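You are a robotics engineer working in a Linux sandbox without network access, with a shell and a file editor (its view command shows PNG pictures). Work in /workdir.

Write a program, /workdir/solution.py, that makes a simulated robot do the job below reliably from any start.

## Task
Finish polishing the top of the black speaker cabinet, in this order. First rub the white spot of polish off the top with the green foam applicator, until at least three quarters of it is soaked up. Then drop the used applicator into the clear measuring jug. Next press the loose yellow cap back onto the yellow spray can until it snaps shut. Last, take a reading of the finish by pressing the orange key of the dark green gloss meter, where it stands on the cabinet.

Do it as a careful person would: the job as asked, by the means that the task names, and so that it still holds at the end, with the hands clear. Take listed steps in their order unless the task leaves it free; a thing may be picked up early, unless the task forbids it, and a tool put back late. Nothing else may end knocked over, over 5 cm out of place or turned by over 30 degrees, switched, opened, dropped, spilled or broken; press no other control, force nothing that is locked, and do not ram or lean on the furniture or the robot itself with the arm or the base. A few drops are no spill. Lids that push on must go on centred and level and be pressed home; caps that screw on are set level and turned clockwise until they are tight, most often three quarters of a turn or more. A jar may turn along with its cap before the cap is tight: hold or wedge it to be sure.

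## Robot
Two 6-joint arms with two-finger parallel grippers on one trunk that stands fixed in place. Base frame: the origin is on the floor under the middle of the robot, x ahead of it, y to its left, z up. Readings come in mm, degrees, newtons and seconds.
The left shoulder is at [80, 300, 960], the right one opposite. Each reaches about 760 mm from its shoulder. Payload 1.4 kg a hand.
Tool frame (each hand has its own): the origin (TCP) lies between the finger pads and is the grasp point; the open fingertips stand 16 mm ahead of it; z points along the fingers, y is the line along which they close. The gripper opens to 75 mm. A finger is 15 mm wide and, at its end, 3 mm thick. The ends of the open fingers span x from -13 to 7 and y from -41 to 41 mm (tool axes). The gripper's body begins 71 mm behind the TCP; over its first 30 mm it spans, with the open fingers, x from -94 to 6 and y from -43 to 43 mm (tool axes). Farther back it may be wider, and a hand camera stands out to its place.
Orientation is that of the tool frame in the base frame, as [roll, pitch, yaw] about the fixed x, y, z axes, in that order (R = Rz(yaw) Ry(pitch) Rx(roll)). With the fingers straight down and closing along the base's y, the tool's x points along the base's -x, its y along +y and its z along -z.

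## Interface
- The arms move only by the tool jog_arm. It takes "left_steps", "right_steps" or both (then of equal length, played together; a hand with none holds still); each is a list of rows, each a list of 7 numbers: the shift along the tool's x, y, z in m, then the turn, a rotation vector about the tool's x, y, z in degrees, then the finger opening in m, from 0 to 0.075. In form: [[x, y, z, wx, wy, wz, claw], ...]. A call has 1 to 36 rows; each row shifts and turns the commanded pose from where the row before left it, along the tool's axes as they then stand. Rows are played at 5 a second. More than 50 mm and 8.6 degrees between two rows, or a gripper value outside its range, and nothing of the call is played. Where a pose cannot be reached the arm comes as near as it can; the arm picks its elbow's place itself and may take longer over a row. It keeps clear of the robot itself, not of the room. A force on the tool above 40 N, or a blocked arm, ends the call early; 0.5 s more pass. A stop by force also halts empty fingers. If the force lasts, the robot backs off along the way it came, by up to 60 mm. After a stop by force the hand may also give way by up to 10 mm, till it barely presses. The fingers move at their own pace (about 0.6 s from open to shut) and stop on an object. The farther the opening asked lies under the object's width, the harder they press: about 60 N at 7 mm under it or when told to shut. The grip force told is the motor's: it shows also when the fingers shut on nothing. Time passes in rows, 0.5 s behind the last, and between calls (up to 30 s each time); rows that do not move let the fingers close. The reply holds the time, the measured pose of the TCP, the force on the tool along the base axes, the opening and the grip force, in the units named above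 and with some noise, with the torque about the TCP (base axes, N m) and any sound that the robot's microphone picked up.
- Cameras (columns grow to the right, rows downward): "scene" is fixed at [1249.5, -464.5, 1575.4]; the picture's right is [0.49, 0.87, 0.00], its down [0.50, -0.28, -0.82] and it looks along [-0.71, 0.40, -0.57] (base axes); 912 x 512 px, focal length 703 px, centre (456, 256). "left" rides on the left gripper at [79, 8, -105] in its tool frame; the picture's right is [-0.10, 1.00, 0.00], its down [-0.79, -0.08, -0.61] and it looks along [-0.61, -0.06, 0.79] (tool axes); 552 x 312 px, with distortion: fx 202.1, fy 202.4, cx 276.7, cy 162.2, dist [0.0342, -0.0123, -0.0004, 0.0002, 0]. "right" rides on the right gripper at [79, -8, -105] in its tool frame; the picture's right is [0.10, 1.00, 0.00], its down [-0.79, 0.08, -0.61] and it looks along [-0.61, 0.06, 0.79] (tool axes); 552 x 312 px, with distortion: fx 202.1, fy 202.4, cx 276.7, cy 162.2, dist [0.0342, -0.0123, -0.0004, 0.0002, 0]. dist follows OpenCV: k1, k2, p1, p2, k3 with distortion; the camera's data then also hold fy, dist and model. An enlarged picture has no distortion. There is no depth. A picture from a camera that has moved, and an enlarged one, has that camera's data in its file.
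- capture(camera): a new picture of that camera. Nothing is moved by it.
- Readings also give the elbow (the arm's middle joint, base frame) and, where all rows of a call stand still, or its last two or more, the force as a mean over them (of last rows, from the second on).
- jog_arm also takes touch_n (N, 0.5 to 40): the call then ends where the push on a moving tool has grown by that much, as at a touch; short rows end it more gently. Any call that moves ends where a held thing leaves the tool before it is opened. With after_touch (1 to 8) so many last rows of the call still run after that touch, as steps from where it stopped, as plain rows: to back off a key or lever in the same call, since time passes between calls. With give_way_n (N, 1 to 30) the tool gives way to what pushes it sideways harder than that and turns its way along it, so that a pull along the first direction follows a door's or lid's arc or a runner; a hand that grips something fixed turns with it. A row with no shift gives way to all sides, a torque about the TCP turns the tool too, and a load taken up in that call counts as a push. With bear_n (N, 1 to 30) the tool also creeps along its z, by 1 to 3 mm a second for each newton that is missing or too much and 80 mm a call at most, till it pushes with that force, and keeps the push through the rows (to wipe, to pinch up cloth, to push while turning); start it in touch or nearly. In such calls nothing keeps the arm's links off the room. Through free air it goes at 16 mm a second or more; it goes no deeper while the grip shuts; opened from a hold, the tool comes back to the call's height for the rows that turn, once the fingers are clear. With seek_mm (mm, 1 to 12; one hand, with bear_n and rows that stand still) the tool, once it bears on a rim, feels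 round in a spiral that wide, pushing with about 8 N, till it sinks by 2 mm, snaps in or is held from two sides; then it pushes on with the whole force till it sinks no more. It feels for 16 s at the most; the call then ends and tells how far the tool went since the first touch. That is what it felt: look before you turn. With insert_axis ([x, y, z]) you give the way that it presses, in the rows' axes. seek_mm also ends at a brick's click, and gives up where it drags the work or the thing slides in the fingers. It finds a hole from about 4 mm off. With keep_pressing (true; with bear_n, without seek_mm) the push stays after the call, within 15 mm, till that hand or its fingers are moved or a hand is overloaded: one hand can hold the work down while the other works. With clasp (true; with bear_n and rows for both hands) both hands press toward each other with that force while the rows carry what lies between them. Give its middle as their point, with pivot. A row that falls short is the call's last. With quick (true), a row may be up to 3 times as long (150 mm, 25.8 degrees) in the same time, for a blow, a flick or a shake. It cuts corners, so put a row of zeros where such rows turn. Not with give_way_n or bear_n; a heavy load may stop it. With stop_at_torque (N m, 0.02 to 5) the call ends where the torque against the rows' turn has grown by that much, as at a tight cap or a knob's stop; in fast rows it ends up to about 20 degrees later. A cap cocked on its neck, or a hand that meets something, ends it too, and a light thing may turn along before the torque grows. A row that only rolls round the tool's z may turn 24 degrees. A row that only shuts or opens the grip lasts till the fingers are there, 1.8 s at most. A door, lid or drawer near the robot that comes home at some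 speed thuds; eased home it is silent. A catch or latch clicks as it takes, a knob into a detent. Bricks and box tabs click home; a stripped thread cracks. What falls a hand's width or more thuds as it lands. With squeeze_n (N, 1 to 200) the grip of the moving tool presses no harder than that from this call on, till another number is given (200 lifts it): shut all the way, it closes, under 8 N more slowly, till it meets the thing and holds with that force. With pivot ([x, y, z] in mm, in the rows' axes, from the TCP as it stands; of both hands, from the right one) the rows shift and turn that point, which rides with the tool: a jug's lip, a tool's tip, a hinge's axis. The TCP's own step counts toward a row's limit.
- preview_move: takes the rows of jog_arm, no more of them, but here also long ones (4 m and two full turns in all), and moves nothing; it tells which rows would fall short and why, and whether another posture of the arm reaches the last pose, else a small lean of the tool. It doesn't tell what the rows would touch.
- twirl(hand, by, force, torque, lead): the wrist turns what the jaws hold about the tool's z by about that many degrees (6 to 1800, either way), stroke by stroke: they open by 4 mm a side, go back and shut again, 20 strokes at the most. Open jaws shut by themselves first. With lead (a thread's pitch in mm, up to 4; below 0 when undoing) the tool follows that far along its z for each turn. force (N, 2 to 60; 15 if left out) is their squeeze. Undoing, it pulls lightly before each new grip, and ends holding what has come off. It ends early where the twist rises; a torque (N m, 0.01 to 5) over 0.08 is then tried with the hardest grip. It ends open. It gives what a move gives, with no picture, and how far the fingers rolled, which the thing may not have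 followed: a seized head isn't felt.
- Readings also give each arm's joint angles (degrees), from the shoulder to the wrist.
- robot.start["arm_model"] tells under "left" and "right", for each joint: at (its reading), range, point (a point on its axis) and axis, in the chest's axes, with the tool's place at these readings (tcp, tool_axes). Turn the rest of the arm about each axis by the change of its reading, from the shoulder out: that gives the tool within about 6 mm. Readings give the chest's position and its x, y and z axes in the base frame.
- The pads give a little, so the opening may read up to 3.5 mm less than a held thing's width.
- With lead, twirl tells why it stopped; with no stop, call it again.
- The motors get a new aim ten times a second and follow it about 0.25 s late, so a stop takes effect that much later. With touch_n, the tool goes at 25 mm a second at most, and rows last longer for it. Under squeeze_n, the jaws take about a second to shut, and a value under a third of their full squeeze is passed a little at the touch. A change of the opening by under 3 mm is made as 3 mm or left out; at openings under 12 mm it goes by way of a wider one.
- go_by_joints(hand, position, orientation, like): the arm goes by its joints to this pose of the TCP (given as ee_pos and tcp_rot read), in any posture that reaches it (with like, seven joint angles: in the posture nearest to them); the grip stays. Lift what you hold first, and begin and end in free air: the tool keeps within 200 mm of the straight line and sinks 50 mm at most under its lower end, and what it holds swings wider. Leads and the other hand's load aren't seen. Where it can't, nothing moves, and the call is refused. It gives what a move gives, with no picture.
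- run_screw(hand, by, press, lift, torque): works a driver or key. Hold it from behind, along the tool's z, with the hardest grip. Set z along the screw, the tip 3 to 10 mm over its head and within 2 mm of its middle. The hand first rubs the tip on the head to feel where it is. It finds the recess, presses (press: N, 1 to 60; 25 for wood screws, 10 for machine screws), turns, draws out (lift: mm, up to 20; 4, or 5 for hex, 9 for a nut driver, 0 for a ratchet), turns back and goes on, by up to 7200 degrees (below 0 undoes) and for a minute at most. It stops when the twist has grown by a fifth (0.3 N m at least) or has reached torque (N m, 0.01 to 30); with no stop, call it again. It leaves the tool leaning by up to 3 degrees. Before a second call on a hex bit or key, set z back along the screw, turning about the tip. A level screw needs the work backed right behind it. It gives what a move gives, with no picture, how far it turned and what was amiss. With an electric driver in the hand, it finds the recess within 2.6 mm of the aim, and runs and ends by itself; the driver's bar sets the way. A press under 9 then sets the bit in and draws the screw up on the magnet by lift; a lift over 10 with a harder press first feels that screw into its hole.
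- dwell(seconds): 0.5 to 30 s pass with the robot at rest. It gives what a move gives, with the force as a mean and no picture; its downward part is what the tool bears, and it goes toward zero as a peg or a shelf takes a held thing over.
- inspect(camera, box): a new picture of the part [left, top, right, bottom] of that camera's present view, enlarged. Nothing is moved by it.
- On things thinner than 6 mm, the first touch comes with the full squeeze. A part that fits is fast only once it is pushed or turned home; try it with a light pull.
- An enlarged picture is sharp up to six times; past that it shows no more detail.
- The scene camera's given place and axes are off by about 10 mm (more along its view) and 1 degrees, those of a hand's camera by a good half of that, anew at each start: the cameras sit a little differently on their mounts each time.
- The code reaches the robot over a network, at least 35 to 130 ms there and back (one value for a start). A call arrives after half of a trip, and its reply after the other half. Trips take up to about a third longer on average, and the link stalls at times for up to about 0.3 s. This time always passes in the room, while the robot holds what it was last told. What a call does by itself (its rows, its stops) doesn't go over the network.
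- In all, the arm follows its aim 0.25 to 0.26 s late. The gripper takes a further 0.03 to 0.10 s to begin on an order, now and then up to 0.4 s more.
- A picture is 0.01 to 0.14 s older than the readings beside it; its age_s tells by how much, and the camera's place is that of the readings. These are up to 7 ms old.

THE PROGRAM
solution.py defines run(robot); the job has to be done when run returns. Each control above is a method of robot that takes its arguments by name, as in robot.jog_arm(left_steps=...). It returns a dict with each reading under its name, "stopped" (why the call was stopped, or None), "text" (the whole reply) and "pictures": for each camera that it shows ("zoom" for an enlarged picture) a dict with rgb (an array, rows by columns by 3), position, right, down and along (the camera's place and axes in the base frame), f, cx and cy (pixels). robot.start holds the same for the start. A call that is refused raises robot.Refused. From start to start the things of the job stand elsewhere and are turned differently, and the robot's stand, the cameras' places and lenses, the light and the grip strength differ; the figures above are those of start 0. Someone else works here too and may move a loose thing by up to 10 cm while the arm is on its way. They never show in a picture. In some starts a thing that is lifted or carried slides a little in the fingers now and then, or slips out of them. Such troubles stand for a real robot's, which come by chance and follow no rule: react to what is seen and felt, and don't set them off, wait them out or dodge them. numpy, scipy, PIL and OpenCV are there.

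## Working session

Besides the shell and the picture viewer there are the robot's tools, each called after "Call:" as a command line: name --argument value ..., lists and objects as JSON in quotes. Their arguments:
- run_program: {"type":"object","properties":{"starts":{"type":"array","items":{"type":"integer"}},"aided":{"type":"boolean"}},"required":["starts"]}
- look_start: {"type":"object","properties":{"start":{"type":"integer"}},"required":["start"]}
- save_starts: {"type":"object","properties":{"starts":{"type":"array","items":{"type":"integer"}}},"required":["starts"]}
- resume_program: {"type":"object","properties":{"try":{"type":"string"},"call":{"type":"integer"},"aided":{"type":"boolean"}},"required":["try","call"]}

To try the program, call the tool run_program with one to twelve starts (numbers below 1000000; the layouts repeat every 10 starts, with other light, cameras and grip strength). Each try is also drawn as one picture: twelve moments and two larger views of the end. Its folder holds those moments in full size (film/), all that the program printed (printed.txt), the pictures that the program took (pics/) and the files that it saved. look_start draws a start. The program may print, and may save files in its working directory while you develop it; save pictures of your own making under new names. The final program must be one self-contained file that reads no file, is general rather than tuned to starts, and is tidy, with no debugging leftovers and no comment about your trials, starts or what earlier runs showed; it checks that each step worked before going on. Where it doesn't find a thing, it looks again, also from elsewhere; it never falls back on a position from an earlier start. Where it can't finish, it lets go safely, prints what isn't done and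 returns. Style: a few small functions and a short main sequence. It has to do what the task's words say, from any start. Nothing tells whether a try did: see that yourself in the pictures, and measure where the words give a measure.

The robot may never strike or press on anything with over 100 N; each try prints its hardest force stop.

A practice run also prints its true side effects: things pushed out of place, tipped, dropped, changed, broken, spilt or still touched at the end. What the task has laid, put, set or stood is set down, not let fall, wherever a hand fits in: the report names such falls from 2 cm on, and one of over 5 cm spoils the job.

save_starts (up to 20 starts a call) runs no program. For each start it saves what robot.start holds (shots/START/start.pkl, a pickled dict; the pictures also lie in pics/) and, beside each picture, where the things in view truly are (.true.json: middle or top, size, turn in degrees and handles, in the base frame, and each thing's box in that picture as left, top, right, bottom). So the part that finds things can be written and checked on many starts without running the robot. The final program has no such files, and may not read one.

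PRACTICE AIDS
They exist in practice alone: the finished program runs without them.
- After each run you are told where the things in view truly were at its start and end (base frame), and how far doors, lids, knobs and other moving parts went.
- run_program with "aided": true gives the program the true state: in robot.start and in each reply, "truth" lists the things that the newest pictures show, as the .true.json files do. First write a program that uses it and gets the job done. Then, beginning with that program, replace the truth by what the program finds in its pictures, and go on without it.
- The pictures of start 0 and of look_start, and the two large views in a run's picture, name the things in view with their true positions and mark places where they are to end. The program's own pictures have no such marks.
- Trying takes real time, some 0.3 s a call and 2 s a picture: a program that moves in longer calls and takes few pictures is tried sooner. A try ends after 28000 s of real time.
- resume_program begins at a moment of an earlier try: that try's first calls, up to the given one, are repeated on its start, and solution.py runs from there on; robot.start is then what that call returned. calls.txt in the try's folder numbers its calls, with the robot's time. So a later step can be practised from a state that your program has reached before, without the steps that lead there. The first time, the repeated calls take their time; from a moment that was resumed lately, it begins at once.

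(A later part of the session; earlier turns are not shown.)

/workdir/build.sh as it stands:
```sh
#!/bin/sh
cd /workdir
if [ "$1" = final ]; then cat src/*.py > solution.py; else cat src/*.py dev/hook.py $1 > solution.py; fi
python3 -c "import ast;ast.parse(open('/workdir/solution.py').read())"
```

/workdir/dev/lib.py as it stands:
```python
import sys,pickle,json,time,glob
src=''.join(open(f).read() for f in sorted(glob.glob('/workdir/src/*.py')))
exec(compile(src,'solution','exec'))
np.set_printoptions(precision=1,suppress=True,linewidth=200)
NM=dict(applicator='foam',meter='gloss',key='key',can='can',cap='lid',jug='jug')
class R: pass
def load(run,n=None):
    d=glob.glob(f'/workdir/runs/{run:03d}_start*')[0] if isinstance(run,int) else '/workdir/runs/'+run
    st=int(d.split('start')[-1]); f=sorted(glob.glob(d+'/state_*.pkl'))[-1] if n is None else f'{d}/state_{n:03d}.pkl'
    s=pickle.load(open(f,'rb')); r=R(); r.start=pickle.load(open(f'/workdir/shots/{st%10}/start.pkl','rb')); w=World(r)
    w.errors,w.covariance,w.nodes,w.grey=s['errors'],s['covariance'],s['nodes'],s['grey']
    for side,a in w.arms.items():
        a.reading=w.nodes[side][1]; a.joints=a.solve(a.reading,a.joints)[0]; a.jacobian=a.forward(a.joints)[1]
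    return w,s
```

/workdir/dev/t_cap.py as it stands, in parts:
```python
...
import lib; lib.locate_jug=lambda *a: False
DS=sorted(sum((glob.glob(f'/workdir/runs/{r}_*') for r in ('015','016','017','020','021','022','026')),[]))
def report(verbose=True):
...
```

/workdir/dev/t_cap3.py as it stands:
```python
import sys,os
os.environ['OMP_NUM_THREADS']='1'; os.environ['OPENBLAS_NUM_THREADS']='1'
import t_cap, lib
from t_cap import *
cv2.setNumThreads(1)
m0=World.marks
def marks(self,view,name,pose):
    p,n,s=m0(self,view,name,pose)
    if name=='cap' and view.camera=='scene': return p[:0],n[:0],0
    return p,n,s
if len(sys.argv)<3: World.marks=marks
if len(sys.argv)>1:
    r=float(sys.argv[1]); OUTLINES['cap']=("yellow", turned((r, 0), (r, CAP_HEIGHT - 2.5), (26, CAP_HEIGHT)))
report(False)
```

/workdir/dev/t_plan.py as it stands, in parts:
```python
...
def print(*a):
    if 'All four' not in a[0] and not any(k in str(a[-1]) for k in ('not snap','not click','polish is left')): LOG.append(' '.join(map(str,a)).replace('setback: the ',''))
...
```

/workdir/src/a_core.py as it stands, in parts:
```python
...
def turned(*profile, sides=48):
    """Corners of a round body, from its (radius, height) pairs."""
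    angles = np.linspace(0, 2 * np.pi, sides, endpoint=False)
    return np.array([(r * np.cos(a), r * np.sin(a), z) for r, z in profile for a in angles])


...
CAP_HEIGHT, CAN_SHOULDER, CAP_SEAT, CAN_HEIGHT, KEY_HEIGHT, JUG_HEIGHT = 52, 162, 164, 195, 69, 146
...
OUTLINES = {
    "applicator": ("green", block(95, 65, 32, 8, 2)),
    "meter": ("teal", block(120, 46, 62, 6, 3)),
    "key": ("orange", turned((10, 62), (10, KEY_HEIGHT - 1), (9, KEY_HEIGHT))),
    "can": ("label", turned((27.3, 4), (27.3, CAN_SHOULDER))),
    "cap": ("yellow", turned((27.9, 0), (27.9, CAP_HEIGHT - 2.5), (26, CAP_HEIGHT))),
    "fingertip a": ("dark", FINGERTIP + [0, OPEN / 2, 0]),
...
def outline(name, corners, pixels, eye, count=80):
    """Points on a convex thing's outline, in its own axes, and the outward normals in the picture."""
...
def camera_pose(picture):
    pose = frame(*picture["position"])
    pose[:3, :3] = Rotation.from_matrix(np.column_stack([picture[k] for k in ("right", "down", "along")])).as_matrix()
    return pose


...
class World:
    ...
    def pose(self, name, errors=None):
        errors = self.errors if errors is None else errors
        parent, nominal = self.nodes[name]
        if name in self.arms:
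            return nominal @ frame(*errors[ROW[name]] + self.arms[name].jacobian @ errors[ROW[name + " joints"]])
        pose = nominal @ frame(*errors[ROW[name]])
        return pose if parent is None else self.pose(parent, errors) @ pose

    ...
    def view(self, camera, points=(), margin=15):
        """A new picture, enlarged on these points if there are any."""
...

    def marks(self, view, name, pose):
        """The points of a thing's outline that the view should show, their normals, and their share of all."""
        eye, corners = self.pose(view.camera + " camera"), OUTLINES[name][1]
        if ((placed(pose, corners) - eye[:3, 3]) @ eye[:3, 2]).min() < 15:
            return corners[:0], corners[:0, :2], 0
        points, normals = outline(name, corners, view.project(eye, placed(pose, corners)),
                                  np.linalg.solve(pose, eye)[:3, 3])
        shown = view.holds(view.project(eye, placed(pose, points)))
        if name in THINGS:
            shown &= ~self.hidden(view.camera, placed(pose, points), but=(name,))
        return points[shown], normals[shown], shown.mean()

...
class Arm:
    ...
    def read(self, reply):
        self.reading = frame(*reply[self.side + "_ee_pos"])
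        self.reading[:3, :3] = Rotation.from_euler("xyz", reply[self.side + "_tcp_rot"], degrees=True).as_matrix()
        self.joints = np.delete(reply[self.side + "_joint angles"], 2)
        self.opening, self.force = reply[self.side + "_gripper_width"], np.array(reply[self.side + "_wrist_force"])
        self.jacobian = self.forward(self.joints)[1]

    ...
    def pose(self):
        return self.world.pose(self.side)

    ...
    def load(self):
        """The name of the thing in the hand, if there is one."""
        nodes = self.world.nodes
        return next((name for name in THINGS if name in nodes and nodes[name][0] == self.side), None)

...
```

```bash
cd /workdir; python3 - <<'E'
s=open('src/a_core.py').read()
s=s.replace('''    def marks(self, view, name, pose):
        """The points of a thing's outline that the view should show, their normals, and their share of all."""
        eye, corners = self.pose(view.camera + " camera"), OUTLINES[name][1]
''','''    def shape(self, name):
        """The corners of a thing's outline. The thin cap gives in a grip, by as much as the opening tells."""
        corners = OUTLINES[name][1]
        for arm in self.arms.values():
            if name == "cap" == arm.load:
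                across = arm.pose[:3, 1] @ self.pose(name)[:3, :3]
                return corners - np.outer(corners @ across, across) * np.clip(1 - arm.opening / 55, 0, 0.1)
        return corners

    def marks(self, view, name, pose):
        """The points of a thing's outline that the view should show, their normals, and their share of all."""
        eye, corners = self.pose(view.camera + " camera"), self.shape(name)
''').replace('turned((27.9, 0), (27.9, CAP_HEIGHT - 2.5)','turned((28, 0), (28, CAP_HEIGHT - 2.5)')
open('src/a_core.py','w').write(s)
E
cd dev; sed -i 's/^report(False)/report()/' t_cap3.py; sed -i "s/'022','026')/'022','026')/" t_cap.py;  python3 t_cap3.py 28 > o1.txt & python3 t_cap3.py 28 both > o2.txt; wait; cat o1.txt o2.txt
```

```text
015_start0      1,0,0     t 2/1 | 1,2,0     t 1/2 | -1,1,2    t 2/2 | -1,1,2    t 1/0  a1.00
015_start11     1,1,-1    t 2/1 | 3,3,-3    t 2/1 | 1,2,-1    t 3/2 | 1,2,-1    t 1/1  a0.99
015_start13     1,3,13    t 4/0 | 0,1,0     t 3/4 | 0,0,-1    t 2/3 | 0,1,-1    t 2/2  a0.81
015_start16     1,0,-1    t 1/1 | 2,0,-4    t 4/5 | 1,0,-2    t 5/6 | 0,0,0     t 1/1  a1.00
015_start2      0,-1,0    t 1/0 | 1,0,0     t 3/1 | 1,0,1     t 3/2 | 0,0,1     t 4/4  a1.00
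015_start3      0,1,-1    t 1/1 | 2,3,-2    t 2/1 | 1,2,-1    t 3/3 | 1,2,-1    t 0/1  a0.99
015_start4      0,1,0     t 1/1 | 2,0,1     t 2/2 | -1,-1,2   t 0/1 | -1,-1,2   t 2/1  a0.97
015_start6      1,-3,-1   t 2/0 | 2,0,-2    t 1/4 | 2,0,-2    t 1/3 | 2,0,-3    t 1/1  a0.87
015_start7      1,1,0     t 1/0 | 4,3,-3    t 1/1 | 2,2,-1    t 2/0 | 1,1,0     t 3/1  a1.00
015_start8      3,0,-1    t 1/0 | 1,0,-2    t 3/4 | 1,0,-2    t 1/1 | 2,0,-2    t 1/1  a1.00
015_start9      2,0,-2    t 1/1 | 2,2,-2    t 2/2 | 0,1,-1    t 5/5 | 0,1,0     t 1/1  a1.00
021_start1      2,2,0     t 0/1 | 3,4,-2    t 2/1 | 0,2,0     t 2/2 | 0,2,1     t 1/1  a0.97
021_start5      1,1,-1    t 2/1 | 2,1,-2    t 3/3 | 2,1,-1    t 4/4 | 1,1,-1    t 1/2  a0.99
021_start7      0,1,0     t 1/0 | -1,2,2    t 5/4 | -2,2,2    t 5/4 | -2,1,2    t 5/3  a1.00
021_start9      1,1,0     t 0/0 | 2,2,-1    t 7/6 | -1,0,1    t 4/2 | -1,1,1    t 6/4  a1.00
022_start0      1,0,-1    t 2/0 | 1,2,-1    t 5/5 | 1,2,-1    t 4/5 | 0,1,-1    t 2/2  a1.00
022_start2      3,0,-1    t 1/1 | 3,1,-1    t 5/4 | 0,0,1     t 8/8 | 0,0,1     t 8/7  a1.00
022_start3      0,1,0     t 1/1 | 2,2,-1    t 3/3 | 1,2,0     t 6/5 | 1,1,1     t 9/8  a1.00
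022_start9      2,1,-1    t 0/1 | 1,2,-1    t 6/5 | 1,1,0     t 3/2 | -1,0,1    t 5/4  a1.00
026_start381938 1,-1,0    t 0/0 | 1,2,1     t 2/2 | 0,2,2     t 4/4 | -1,2,1    t 8/7  a1.00
20 mean [1.38 1.48 0.83 0.98] max [2.37 2.71 2.26 1.  ] min [0.16 0.39 0.01 0.81]
015_start0      0,-1,1    t 1/1 | 1,2,1     t 1/2 | 1,1,1     t 2/2 | 0,1,1     t 1/0  a1.00
015_start11     1,1,-1    t 2/1 | 0,2,1     t 2/1 | 0,1,1     t 2/2 | 0,1,1     t 0/1  a1.00
015_start13     2,5,12    t 4/0 | 0,1,0     t 4/4 | -1,0,0    t 2/3 | 0,1,0     t 2/2  a0.88
015_start16     1,-1,-1   t 1/1 | -1,0,0    t 3/5 | 0,0,0     t 6/6 | 0,1,0     t 1/1  a0.96
015_start2      0,0,0     t 1/0 | 0,1,0     t 3/1 | 1,0,0     t 2/2 | 1,1,1     t 6/4  a0.99
015_start3      0,1,-1    t 1/1 | 1,2,0     t 1/1 | 0,1,0     t 3/3 | 0,1,0     t 1/1  a0.99
015_start4      0,0,0     t 2/1 | 1,1,1     t 1/2 | 1,0,0     t 1/1 | 0,-1,1    t 1/1  a0.97
015_start6      1,-3,0    t 0/0 | 0,0,1     t 3/4 | 0,0,0     t 2/3 | 0,0,0     t 1/1  a0.92
015_start7      1,1,0     t 1/0 | 0,1,1     t 1/1 | 0,1,1     t 1/0 | 1,1,1     t 2/1  a1.00
015_start8      1,-1,-1   t 1/0 | 0,0,0     t 4/4 | 0,0,0     t 1/1 | 0,0,0     t 1/1  a0.97
015_start9      1,0,0     t 1/1 | 0,1,1     t 1/2 | -1,1,0    t 5/5 | -1,1,1    t 1/1  a1.00
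021_start1      2,2,0     t 0/1 | 1,2,1     t 2/1 | 0,2,1     t 2/2 | 1,2,1     t 0/1  a0.99
021_start5      0,1,0     t 2/1 | 1,0,1     t 3/3 | 1,1,0     t 4/4 | 0,1,0     t 1/2  a1.00
021_start7      0,1,0     t 1/0 | 0,1,1     t 4/4 | 0,2,0     t 4/4 | 0,1,1     t 3/3  a1.00
021_start9      1,0,0     t 0/0 | 0,2,1     t 7/6 | -1,1,1    t 3/2 | 0,1,0     t 5/4  a0.99
022_start0      1,1,0     t 1/0 | 1,2,-1    t 5/5 | 0,2,0     t 4/5 | 0,1,0     t 1/2  a1.00
022_start2      1,0,0     t 2/1 | 1,1,1     t 5/4 | 0,1,1     t 8/8 | 0,0,1     t 9/7  a1.00
022_start3      0,1,0     t 1/1 | 0,1,1     t 4/3 | 1,2,1     t 5/5 | 1,1,1     t 8/8  a1.00
022_start9      1,0,-1    t 1/1 | 0,2,1     t 6/5 | 0,1,1     t 2/2 | 0,1,0     t 5/4  a1.00
026_start381938 1,-1,0    t 0/0 | 1,2,1     t 2/2 | 0,2,2     t 4/4 | -1,2,1    t 8/7  a1.00
20 mean [1.   1.1  0.66 0.98] max [2.27 1.98 1.78 1.  ] min [0.24 0.26 0.03 0.88]
```

```bash
cd /workdir; ./build.sh final; cp solution.py final_030.py; awk 'length>120' solution.py; python3 -m pyflakes solution.py 2>/dev/null; grep -n "def outline" -A 27 solution.py
```

```text
149:def outline(name, corners, pixels, eye, count=80):
150-    """Points on a convex thing's outline, in its own axes, and the outward normals in the picture."""
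151-    def around(index, count):
152-        hull = index[cv2.convexHull(pixels[index].astype(np.float32), returnPoints=False).ravel()]
153-        ahead = np.roll(hull, -1)
154-        edge = pixels[ahead] - pixels[hull]
155-        length = np.linalg.norm(edge, axis=1) + 1e-9
156-        ends = np.cumsum(length)
157-        at = (np.arange(count) + 0.5) / count * ends[-1]
158-        i = np.searchsorted(ends, at)
159-        back = ((ends[i] - at) / length[i])[:, None]
160-        return corners[hull[i]] * back + corners[ahead[i]] * (1 - back), edge[i, ::-1] * [1, -1] / length[i, None]
161-
162-    points, normals = around(np.arange(len(corners)), 2 * count if name == "can" else count)
163-    if name == "cap" and eye[2] - CAP_HEIGHT < 0.3 * np.linalg.norm(eye[:2]):
164-        kept = points[:, 2] < CAP_HEIGHT - 8  # seen at a grazing angle, its top mirrors the room
165-        return points[kept], normals[kept]
166-    if name != "can":
167-        return points, normals
168-    # Only the label's two ends are yellow all round, and the dome hides the far side of its upper edge.
169-    kept = (points[:, 2] < 12) | (abs(points[:, 2] - (CAN_SHOULDER - 6)) < 5)
170-    rim, rim_normals = around(np.flatnonzero(corners[:, 2] == CAN_SHOULDER), count)
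171-    near = rim[:, :2] @ eye[:2] > 9 * np.linalg.norm(eye[:2])
172-    return np.vstack([points[kept], rim[near]]), np.vstack([normals[kept], -rim_normals[near]])
173-
174-
175-# ---------------------------------------------------------------- pictures
176-
```

Call:
run_program --starts '[400010,410021,420032,430043,440054,450065,460076,470087,480098,490109,500118,510123]'

```text
start 400010: the program ran to its end; ended at 194 s after 150 calls; force stops 0; side effects: none; picture: runs/030_start400010/film.png
truly, at the start (base frame, mm): green foam applicator middle [546.0, 131.0, 767.0]; measuring jug middle [540.0, 265.0, 823.0], turned 90.0 degrees; furniture polish can middle [498.0, -219.0, 847.0], turned -78.0 degrees; orange meter key middle [573.0, -130.0, 816.0], slid to -0.0 (shut 0.0, open 3.0); masking disc middle [543.0, 378.0, 747.0], turned 127.0 degrees; lid middle [600.0, -240.0, 776.0], turned 90.0 degrees; masking disc middle [542.0, 171.0, 747.0], turned 90.0 degrees; gloss meter middle [540.0, -130.0, 781.0], turned 90.0 degrees; masked speaker cabinet middle [542.0, 255.0, 584.0], turned 90.0 degrees; masking disc middle [543.0, 584.0, 747.0], turned 164.0 degrees
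truly, at the end (base frame, mm): green foam applicator middle [544.0, 249.0, 802.0]; measuring jug middle [540.0, 265.0, 823.0], turned 90.0 degrees; furniture polish can middle [498.0, -219.0, 847.0], turned -78.0 degrees; orange meter key middle [573.0, -130.0, 816.0], slid to -0.0 (shut 0.0, open 3.0); lid middle [498.0, -219.0, 940.0], turned 72.0 degrees; gloss meter middle [540.0, -130.0, 781.0], turned 90.0 degrees; masking disc middle [543.0, 171.0, 747.0], turned 90.0 degrees; masking disc middle [543.0, 378.0, 747.0], turned 127.0 degrees; masking disc middle [543.0, 584.0, 747.0], turned 164.0 degrees
truly, parts that move: orange meter key slides from 0 (shut) to 3 (open) mm: -0 at the start, -0 to 3 on the way, -0 at the end
All four steps are done.

start 410021: the program ran to its end; ended at 191 s after 159 calls; force stops 0; side effects: none; picture: runs/030_start410021/film.png
truly, at the start (base frame, mm): green foam applicator middle [540.0, 220.0, 767.0]; measuring jug middle [540.0, 365.0, 823.0], turned 90.0 degrees; furniture polish can middle [466.0, -117.0, 847.0], turned -106.0 degrees; orange meter key middle [573.0, -30.0, 816.0], slid to -0.0 (shut 0.0, open 3.0); masking disc middle [542.0, 271.0, 747.0], turned 90.0 degrees; masking disc middle [543.0, 478.0, 747.0], turned 127.0 degrees; lid middle [600.0, -140.0, 776.0], turned 90.0 degrees; gloss meter middle [540.0, -30.0, 781.0], turned 90.0 degrees; masked speaker cabinet middle [542.0, 355.0, 584.0], turned 90.0 degrees; masking disc middle [543.0, 684.0, 747.0], turned 164.0 degrees
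truly, at the end (base frame, mm): green foam applicator middle [529.0, 344.0, 802.0]; measuring jug middle [540.0, 365.0, 823.0], turned 90.0 degrees; furniture polish can middle [466.0, -117.0, 847.0], turned -106.0 degrees; orange meter key middle [573.0, -30.0, 816.0], slid to -0.0 (shut 0.0, open 3.0); lid middle [466.0, -117.0, 940.0], turned 93.0 degrees; gloss meter middle [540.0, -30.0, 781.0], turned 90.0 degrees; masking disc middle [542.0, 271.0, 747.0], turned 90.0 degrees; masking disc middle [543.0, 478.0, 747.0], turned 127.0 degrees
truly, parts that move: orange meter key slides from 0 (shut) to 3 (open) mm: -0 at the start, -0 to 3 on the way, -0 at the end
All four steps are done.

start 420032: the program ran to its end; ended at 194 s after 141 calls; force stops 0; side effects: none; picture: runs/030_start420032/film.png
truly, at the start (base frame, mm): green foam applicator middle [533.0, 127.0, 767.0]; measuring jug middle [540.0, 265.0, 823.0], turned 90.0 degrees; furniture polish can middle [476.0, -214.0, 847.0], turned -1.0 degrees; orange meter key middle [573.0, -130.0, 816.0], slid to -0.0 (shut 0.0, open 3.0); masking disc middle [543.0, 378.0, 747.0], turned 127.0 degrees; lid middle [600.0, -240.0, 776.0], turned 90.0 degrees; masking disc middle [542.0, 171.0, 747.0], turned 90.0 degrees; gloss meter middle [540.0, -130.0, 781.0], turned 90.0 degrees; masked speaker cabinet middle [542.0, 255.0, 584.0], turned 90.0 degrees; masking disc middle [543.0, 584.0, 747.0], turned 164.0 degrees
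truly, at the end (base frame, mm): green foam applicator middle [543.0, 258.0, 802.0]; measuring jug middle [540.0, 265.0, 823.0], turned 90.0 degrees; furniture polish can middle [476.0, -214.0, 847.0], turned 0.0 degrees; orange meter key middle [573.0, -130.0, 816.0], slid to -0.0 (shut 0.0, open 3.0); lid middle [476.0, -214.0, 940.0], turned 81.0 degrees; gloss meter middle [540.0, -130.0, 781.0], turned 90.0 degrees; masking disc middle [543.0, 171.0, 747.0], turned 90.0 degrees; masking disc middle [543.0, 378.0, 747.0], turned 127.0 degrees; masking disc middle [543.0, 584.0, 747.0], turned 164.0 degrees
truly, parts that move: orange meter key slides from 0 (shut) to 3 (open) mm: -0 at the start, -0 to 3 on the way, -0 at the end
All four steps are done.

start 430043: the program ran to its end; ended at 200 s after 159 calls; force stops 0; side effects: none; picture: runs/030_start430043/film.png
truly, at the start (base frame, mm): green foam applicator middle [590.0, 120.0, 767.0]; measuring jug middle [590.0, 265.0, 823.0], turned 90.0 degrees; furniture polish can middle [511.0, -203.0, 847.0], turned -103.0 degrees; orange meter key middle [623.0, -130.0, 816.0], slid to -0.0 (shut 0.0, open 3.0); masking disc middle [593.0, 378.0, 747.0], turned 127.0 degrees; masking disc middle [592.0, 171.0, 747.0], turned 90.0 degrees; gloss meter middle [590.0, -130.0, 781.0], turned 90.0 degrees; lid middle [650.0, -240.0, 776.0], turned 90.0 degrees; masked speaker cabinet middle [592.0, 255.0, 584.0], turned 90.0 degrees; masking disc middle [593.0, 584.0, 747.0], turned 164.0 degrees
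truly, at the end (base frame, mm): green foam applicator middle [592.0, 251.0, 802.0]; measuring jug middle [590.0, 265.0, 823.0], turned 90.0 degrees; furniture polish can middle [511.0, -203.0, 847.0], turned -103.0 degrees; orange meter key middle [623.0, -130.0, 816.0], slid to -0.0 (shut 0.0, open 3.0); lid middle [511.0, -203.0, 940.0], turned 87.0 degrees; gloss meter middle [590.0, -130.0, 781.0], turned 90.0 degrees; masking disc middle [593.0, 171.0, 747.0], turned 90.0 degrees; masking disc middle [593.0, 378.0, 747.0], turned 127.0 degrees; masking disc middle [593.0, 584.0, 747.0], turned 164.0 degrees
truly, parts that move: orange meter key slides from 0 (shut) to 3 (open) mm: -0 at the start, -0 to 3 on the way, -0 at the end
All four steps are done.

start 440054: the program ran to its end; ended at 189 s after 156 calls; force stops 0; side effects: none; picture: runs/030_start440054/film.png
truly, at the start (base frame, mm): green foam applicator middle [540.0, 170.0, 767.0]; measuring jug middle [540.0, 315.0, 823.0], turned 90.0 degrees; furniture polish can middle [501.0, -167.0, 847.0], turned 98.0 degrees; orange meter key middle [573.0, -80.0, 816.0], slid to -0.0 (shut 0.0, open 3.0); masking disc middle [542.0, 221.0, 747.0], turned 90.0 degrees; masking disc middle [543.0, 428.0, 747.0], turned 127.0 degrees; lid middle [600.0, -190.0, 776.0], turned 90.0 degrees; gloss meter middle [540.0, -80.0, 781.0], turned 90.0 degrees; masked speaker cabinet middle [542.0, 305.0, 584.0], turned 90.0 degrees; masking disc middle [543.0, 634.0, 747.0], turned 164.0 degrees
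truly, at the end (base frame, mm): green foam applicator middle [536.0, 283.0, 802.0]; measuring jug middle [540.0, 315.0, 823.0], turned 90.0 degrees; furniture polish can middle [500.0, -168.0, 847.0], turned 98.0 degrees; orange meter key middle [573.0, -80.0, 816.0], slid to -0.0 (shut 0.0, open 3.0); lid middle [500.0, -168.0, 940.0], turned 80.0 degrees; gloss meter middle [540.0, -80.0, 781.0], turned 90.0 degrees; masking disc middle [542.0, 221.0, 747.0], turned 90.0 degrees; masking disc middle [543.0, 428.0, 747.0], turned 127.0 degrees
truly, parts that move: orange meter key slides from 0 (shut) to 3 (open) mm: -0 at the start, -0 to 3 on the way, -0 at the end
All four steps are done.

start 450065: the program ran to its end; ended at 185 s after 153 calls; force stops 0; side effects: none; picture: runs/030_start450065/film.png
truly, at the start (base frame, mm): green foam applicator middle [540.0, 170.0, 767.0]; measuring jug middle [540.0, 315.0, 823.0], turned 90.0 degrees; furniture polish can middle [504.0, -184.0, 847.0], turned -32.0 degrees; orange meter key middle [573.0, -80.0, 816.0], slid to -0.0 (shut 0.0, open 3.0); masking disc middle [542.0, 221.0, 747.0], turned 90.0 degrees; masking disc middle [543.0, 428.0, 747.0], turned 127.0 degrees; lid middle [600.0, -190.0, 776.0], turned 90.0 degrees; gloss meter middle [540.0, -80.0, 781.0], turned 90.0 degrees; masked speaker cabinet middle [542.0, 305.0, 584.0], turned 90.0 degrees; masking disc middle [543.0, 634.0, 747.0], turned 164.0 degrees
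truly, at the end (base frame, mm): green foam applicator middle [539.0, 292.0, 802.0]; measuring jug middle [540.0, 315.0, 823.0], turned 90.0 degrees; furniture polish can middle [503.0, -185.0, 847.0], turned -32.0 degrees; orange meter key middle [573.0, -80.0, 816.0], slid to -0.0 (shut 0.0, open 3.0); lid middle [503.0, -185.0, 940.0], turned 71.0 degrees; gloss meter middle [540.0, -80.0, 781.0], turned 90.0 degrees; masking disc middle [543.0, 221.0, 747.0], turned 90.0 degrees; masking disc middle [543.0, 428.0, 747.0], turned 127.0 degrees
truly, parts that move: orange meter key slides from 0 (shut) to 3 (open) mm: -0 at the start, -0 to 3 on the way, -0 at the end
All four steps are done.

start 460076: the program ran to its end; ended at 185 s after 154 calls; force stops 0; side effects: none; picture: runs/030_start460076/film.png
truly, at the start (base frame, mm): green foam applicator middle [490.0, 120.0, 767.0]; measuring jug middle [490.0, 265.0, 823.0], turned 90.0 degrees; furniture polish can middle [409.0, -261.0, 847.0], turned -86.0 degrees; orange meter key middle [523.0, -130.0, 816.0], slid to -0.0 (shut 0.0, open 3.0); lid middle [550.0, -240.0, 776.0], turned 90.0 degrees; gloss meter middle [490.0, -130.0, 781.0], turned 90.0 degrees; masking disc middle [493.0, 378.0, 747.0], turned 127.0 degrees; masking disc middle [492.0, 171.0, 747.0], turned 90.0 degrees; masked speaker cabinet middle [492.0, 255.0, 584.0], turned 90.0 degrees; masking disc middle [493.0, 584.0, 747.0], turned 164.0 degrees
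truly, at the end (base frame, mm): green foam applicator middle [488.0, 253.0, 802.0]; measuring jug middle [490.0, 265.0, 823.0], turned 90.0 degrees; furniture polish can middle [409.0, -261.0, 847.0], turned -86.0 degrees; orange meter key middle [523.0, -130.0, 816.0], slid to -0.0 (shut 0.0, open 3.0); lid middle [409.0, -261.0, 940.0], turned 116.0 degrees; gloss meter middle [490.0, -130.0, 781.0], turned 90.0 degrees; masking disc middle [492.0, 171.0, 747.0], turned 90.0 degrees; masking disc middle [493.0, 378.0, 747.0], turned 127.0 degrees; masking disc middle [493.0, 584.0, 747.0], turned 164.0 degrees
truly, parts that move: orange meter key slides from 0 (shut) to 3 (open) mm: -0 at the start, -0 to 3 on the way, -0 at the end
All four steps are done.

start 470087: the program ran to its end; ended at 195 s after 157 calls; force stops 0; side effects: none; picture: runs/030_start470087/film.png
truly, at the start (base frame, mm): green foam applicator middle [540.0, 220.0, 767.0]; measuring jug middle [540.0, 365.0, 823.0], turned 90.0 degrees; furniture polish can middle [480.0, -104.0, 847.0], turned -8.0 degrees; orange meter key middle [573.0, -30.0, 816.0], slid to -0.0 (shut 0.0, open 3.0); masking disc middle [542.0, 271.0, 747.0], turned 90.0 degrees; masking disc middle [543.0, 478.0, 747.0], turned 127.0 degrees; lid middle [600.0, -140.0, 776.0], turned 90.0 degrees; gloss meter middle [540.0, -30.0, 781.0], turned 90.0 degrees; masked speaker cabinet middle [542.0, 355.0, 584.0], turned 90.0 degrees; masking disc middle [543.0, 684.0, 747.0], turned 164.0 degrees
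truly, at the end (base frame, mm): green foam applicator middle [541.0, 346.0, 802.0]; measuring jug middle [540.0, 365.0, 823.0], turned 90.0 degrees; furniture polish can middle [480.0, -105.0, 847.0], turned -7.0 degrees; orange meter key middle [573.0, -30.0, 816.0], slid to -0.0 (shut 0.0, open 3.0); lid middle [480.0, -105.0, 940.0], turned 99.0 degrees; gloss meter middle [540.0, -30.0, 781.0], turned 90.0 degrees; masking disc middle [542.0, 271.0, 747.0], turned 90.0 degrees; masking disc middle [543.0, 478.0, 747.0], turned 127.0 degrees
truly, parts that move: orange meter key slides from 0 (shut) to 3 (open) mm: -0 at the start, -0 to 3 on the way, -0 at the end
All four steps are done.

start 480098: the program ran to its end; ended at 209 s after 165 calls; force stops 0; side effects: none; picture: runs/030_start480098/film.png
truly, at the start (base frame, mm): green foam applicator middle [590.0, 170.0, 767.0]; measuring jug middle [590.0, 315.0, 823.0], turned 90.0 degrees; furniture polish can middle [537.0, -201.0, 847.0], turned 145.0 degrees; orange meter key middle [623.0, -80.0, 816.0], slid to -0.0 (shut 0.0, open 3.0); masking disc middle [592.0, 221.0, 747.0], turned 90.0 degrees; masking disc middle [593.0, 428.0, 747.0], turned 127.0 degrees; lid middle [650.0, -190.0, 776.0], turned 90.0 degrees; gloss meter middle [590.0, -80.0, 781.0], turned 90.0 degrees; masked speaker cabinet middle [592.0, 305.0, 584.0], turned 90.0 degrees; masking disc middle [593.0, 634.0, 747.0], turned 164.0 degrees
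truly, at the end (base frame, mm): green foam applicator middle [601.0, 304.0, 802.0]; measuring jug middle [590.0, 315.0, 823.0], turned 90.0 degrees; furniture polish can middle [537.0, -201.0, 847.0], turned 145.0 degrees; orange meter key middle [623.0, -80.0, 816.0], slid to -0.0 (shut 0.0, open 3.0); lid middle [537.0, -201.0, 940.0], turned 61.0 degrees; gloss meter middle [590.0, -80.0, 781.0], turned 90.0 degrees; masking disc middle [592.0, 221.0, 747.0], turned 90.0 degrees; masking disc middle [593.0, 428.0, 747.0], turned 127.0 degrees
truly, parts that move: orange meter key slides from 0 (shut) to 3 (open) mm: -0 at the start, -0 to 3 on the way, -0 at the end
All four steps are done.

start 490109: the program ran to its end; ended at 190 s after 145 calls; force stops 0; side effects: none; picture: runs/030_start490109/film.png
truly, at the start (base frame, mm): green foam applicator middle [540.0, 170.0, 767.0]; measuring jug middle [540.0, 315.0, 823.0], turned 90.0 degrees; furniture polish can middle [462.0, -159.0, 847.0], turned 20.0 degrees; orange meter key middle [573.0, -80.0, 816.0], slid to -0.0 (shut 0.0, open 3.0); masking disc middle [542.0, 221.0, 747.0], turned 90.0 degrees; masking disc middle [543.0, 428.0, 747.0], turned 127.0 degrees; lid middle [600.0, -190.0, 776.0], turned 90.0 degrees; gloss meter middle [540.0, -80.0, 781.0], turned 90.0 degrees; masked speaker cabinet middle [542.0, 305.0, 584.0], turned 90.0 degrees; masking disc middle [543.0, 634.0, 747.0], turned 164.0 degrees
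truly, at the end (base frame, mm): green foam applicator middle [548.0, 297.0, 802.0]; measuring jug middle [540.0, 315.0, 823.0], turned 90.0 degrees; furniture polish can middle [463.0, -159.0, 847.0], turned 19.0 degrees; orange meter key middle [573.0, -80.0, 816.0], slid to -0.0 (shut 0.0, open 3.0); lid middle [463.0, -159.0, 940.0], turned 91.0 degrees; gloss meter middle [540.0, -80.0, 781.0], turned 90.0 degrees; masking disc middle [542.0, 221.0, 747.0], turned 90.0 degrees; masking disc middle [543.0, 428.0, 747.0], turned 127.0 degrees
truly, parts that move: orange meter key slides from 0 (shut) to 3 (open) mm: -0 at the start, -0 to 3 on the way, -0 at the end
All four steps are done.

start 500118: the program ran to its end; ended at 201 s after 157 calls; force stops 0; side effects: none; picture: runs/030_start500118/film.png
truly, at the start (base frame, mm): green foam applicator middle [590.0, 170.0, 767.0]; measuring jug middle [590.0, 315.0, 823.0], turned 90.0 degrees; furniture polish can middle [537.0, -201.0, 847.0], turned 145.0 degrees; orange meter key middle [623.0, -80.0, 816.0], slid to -0.0 (shut 0.0, open 3.0); masking disc middle [592.0, 221.0, 747.0], turned 90.0 degrees; masking disc middle [593.0, 428.0, 747.0], turned 127.0 degrees; lid middle [650.0, -190.0, 776.0], turned 90.0 degrees; gloss meter middle [590.0, -80.0, 781.0], turned 90.0 degrees; masked speaker cabinet middle [592.0, 305.0, 584.0], turned 90.0 degrees; masking disc middle [593.0, 634.0, 747.0], turned 164.0 degrees
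truly, at the end (base frame, mm): green foam applicator middle [591.0, 300.0, 802.0]; measuring jug middle [590.0, 315.0, 823.0], turned 90.0 degrees; furniture polish can middle [537.0, -202.0, 847.0], turned 145.0 degrees; orange meter key middle [623.0, -80.0, 816.0], slid to -0.0 (shut 0.0, open 3.0); lid middle [537.0, -202.0, 940.0], turned 67.0 degrees; gloss meter middle [590.0, -80.0, 781.0], turned 90.0 degrees; masking disc middle [593.0, 221.0, 747.0], turned 90.0 degrees; masking disc middle [593.0, 428.0, 747.0], turned 127.0 degrees
truly, parts that move: orange meter key slides from 0 (shut) to 3 (open) mm: -0 at the start, -0 to 3 on the way, -0 at the end
All four steps are done.

start 510123: the program ran to its end; ended at 200 s after 164 calls; force stops 0; side effects: none; picture: runs/030_start510123/film.png
truly, at the start (base frame, mm): green foam applicator middle [590.0, 120.0, 767.0]; measuring jug middle [590.0, 265.0, 823.0], turned 90.0 degrees; furniture polish can middle [511.0, -203.0, 847.0], turned -103.0 degrees; orange meter key middle [623.0, -130.0, 816.0], slid to -0.0 (shut 0.0, open 3.0); masking disc middle [593.0, 378.0, 747.0], turned 127.0 degrees; masking disc middle [592.0, 171.0, 747.0], turned 90.0 degrees; gloss meter middle [590.0, -130.0, 781.0], turned 90.0 degrees; lid middle [650.0, -240.0, 776.0], turned 90.0 degrees; masked speaker cabinet middle [592.0, 255.0, 584.0], turned 90.0 degrees; masking disc middle [593.0, 584.0, 747.0], turned 164.0 degrees
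truly, at the end (base frame, mm): green foam applicator middle [595.0, 248.0, 802.0]; measuring jug middle [590.0, 265.0, 823.0], turned 90.0 degrees; furniture polish can middle [511.0, -203.0, 847.0], turned -103.0 degrees; orange meter key middle [623.0, -130.0, 816.0], slid to -0.0 (shut 0.0, open 3.0); lid middle [511.0, -203.0, 940.0], turned 86.0 degrees; gloss meter middle [590.0, -130.0, 781.0], turned 90.0 degrees; masking disc middle [593.0, 171.0, 747.0], turned 90.0 degrees; masking disc middle [593.0, 378.0, 747.0], turned 127.0 degrees; masking disc middle [593.0, 584.0, 747.0], turned 164.0 degrees
truly, parts that move: orange meter key slides from 0 (shut) to 3 (open) mm: -0 at the start, -0 to 3 on the way, -0 at the end
All four steps are done.
```

```bash
cd /workdir; cat dev/ends.py; python3 dev/ends.py 030 2>/dev/null
```

```text
import sys,glob,cv2,numpy as np
ds=sorted(glob.glob(f'/workdir/runs/{sys.argv[1]}_*'),key=lambda d:int(d.split('start')[-1])); ims=[]
for d in ds:
    im=cv2.imread(d+'/end.jpg')
    if im is None: im=cv2.imread(sorted(glob.glob(d+'/film/*.png'))[-1])
    im=cv2.resize(im,(600,337),interpolation=cv2.INTER_AREA); cv2.putText(im,d.split('start')[-1],(5,25),0,0.9,(0,0,255),2); ims.append(im)
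while len(ims)%3: ims.append(ims[0]*0)
cv2.imwrite('/workdir/dev/a.jpg',np.vstack([np.hstack(ims[i:i+3]) for i in range(0,len(ims),3)]),[1,92])
```

View /workdir/dev/a.jpg

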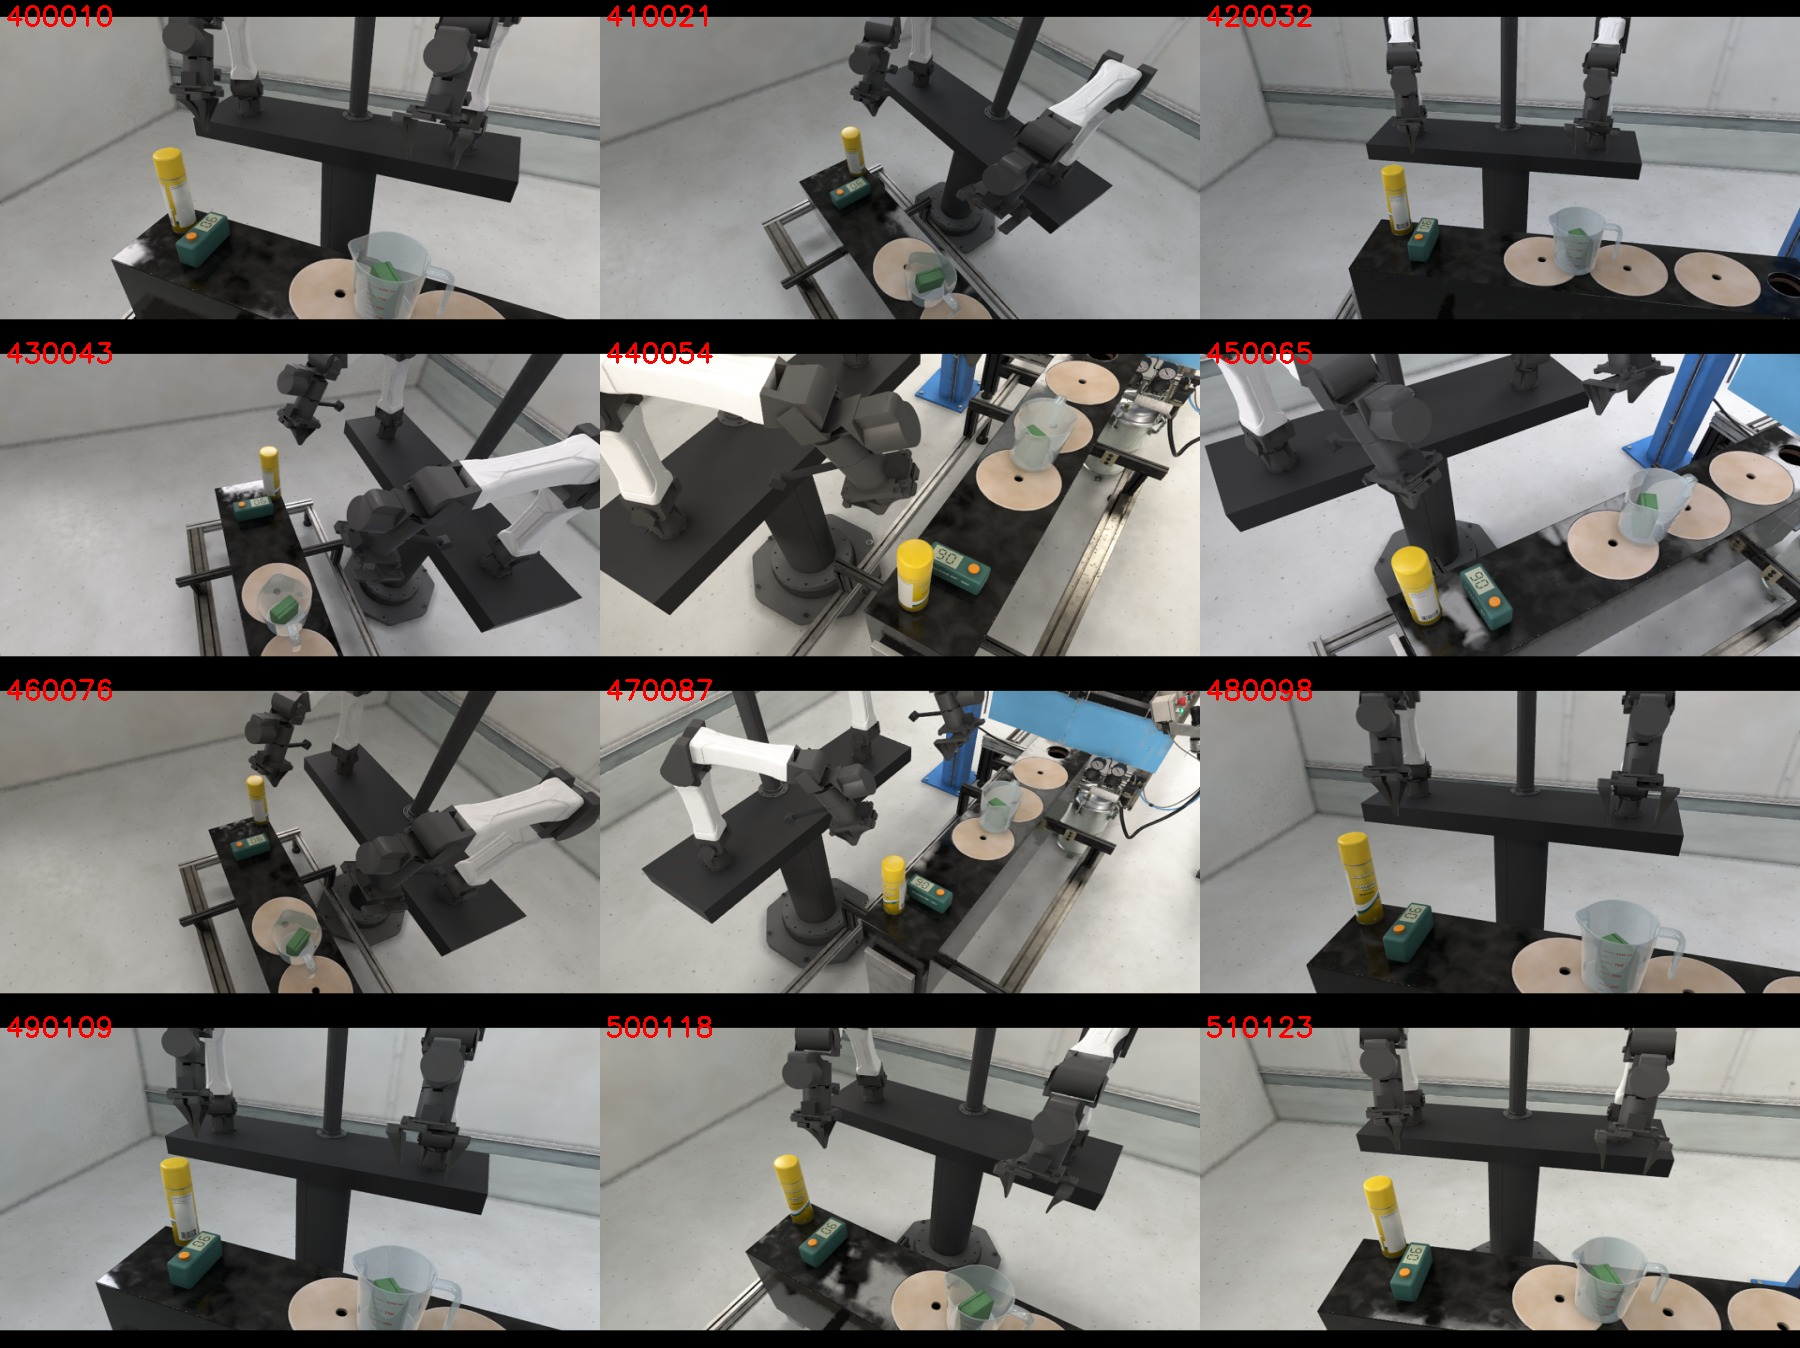

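```bash
cd /workdir; python3 - <<'E'
import glob,json,cv2,numpy as np
d='runs/030_start500118'; fs=sorted(glob.glob(d+'/pics/*.png')); rows=[]
info=[(f,json.load(open(f[:-3]+'json'))) for f in fs]
sel=[]
for f,j in info:
    if 'zoom' not in f: continue
    R=np.array([j['right'],j['down'],j['along']]); l=R@(np.array([590,25,750])-j['position']); im=cv2.imread(f); h,w=im.shape[:2]
    u=l[:2]/l[2]*j['f']+[j['cx'],j['cy']]
    if l[2]>0 and 0<u[0]<w and 0<u[1]<h: sel.append((f,im,j['position']))
print(len(sel),[f[-12:-9] for f,_,_ in sel])
pick=[sel[i] for i in np.linspace(0,len(sel)-1,12).astype(int)]
ims=[]
for f,im,p in pick:
    im=cv2.resize(im,(600,337),interpolation=cv2.INTER_AREA); cv2.putText(im,f[-12:-9],(5,25),0,0.9,(0,0,255),2); ims.append(im)
cv2.imwrite('dev/a.jpg',np.vstack([np.hstack(ims[i:i+3]) for i in range(0,12,3)]),[1,90])
E
```

```text
48 ['001', '002', '003', '004', '011', '013', '014', '015', '019', '020', '021', '029', '030', '031', '042', '043', '063', '064', '065', '066', '067', '068', '069', '075', '076', '087', '088', '096', '097', '104', '105', '119', '120', '128', '129', '131', '134', '135', '137', '140', '141', '143', '160', '161', '162', '168', '169', '170']
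```

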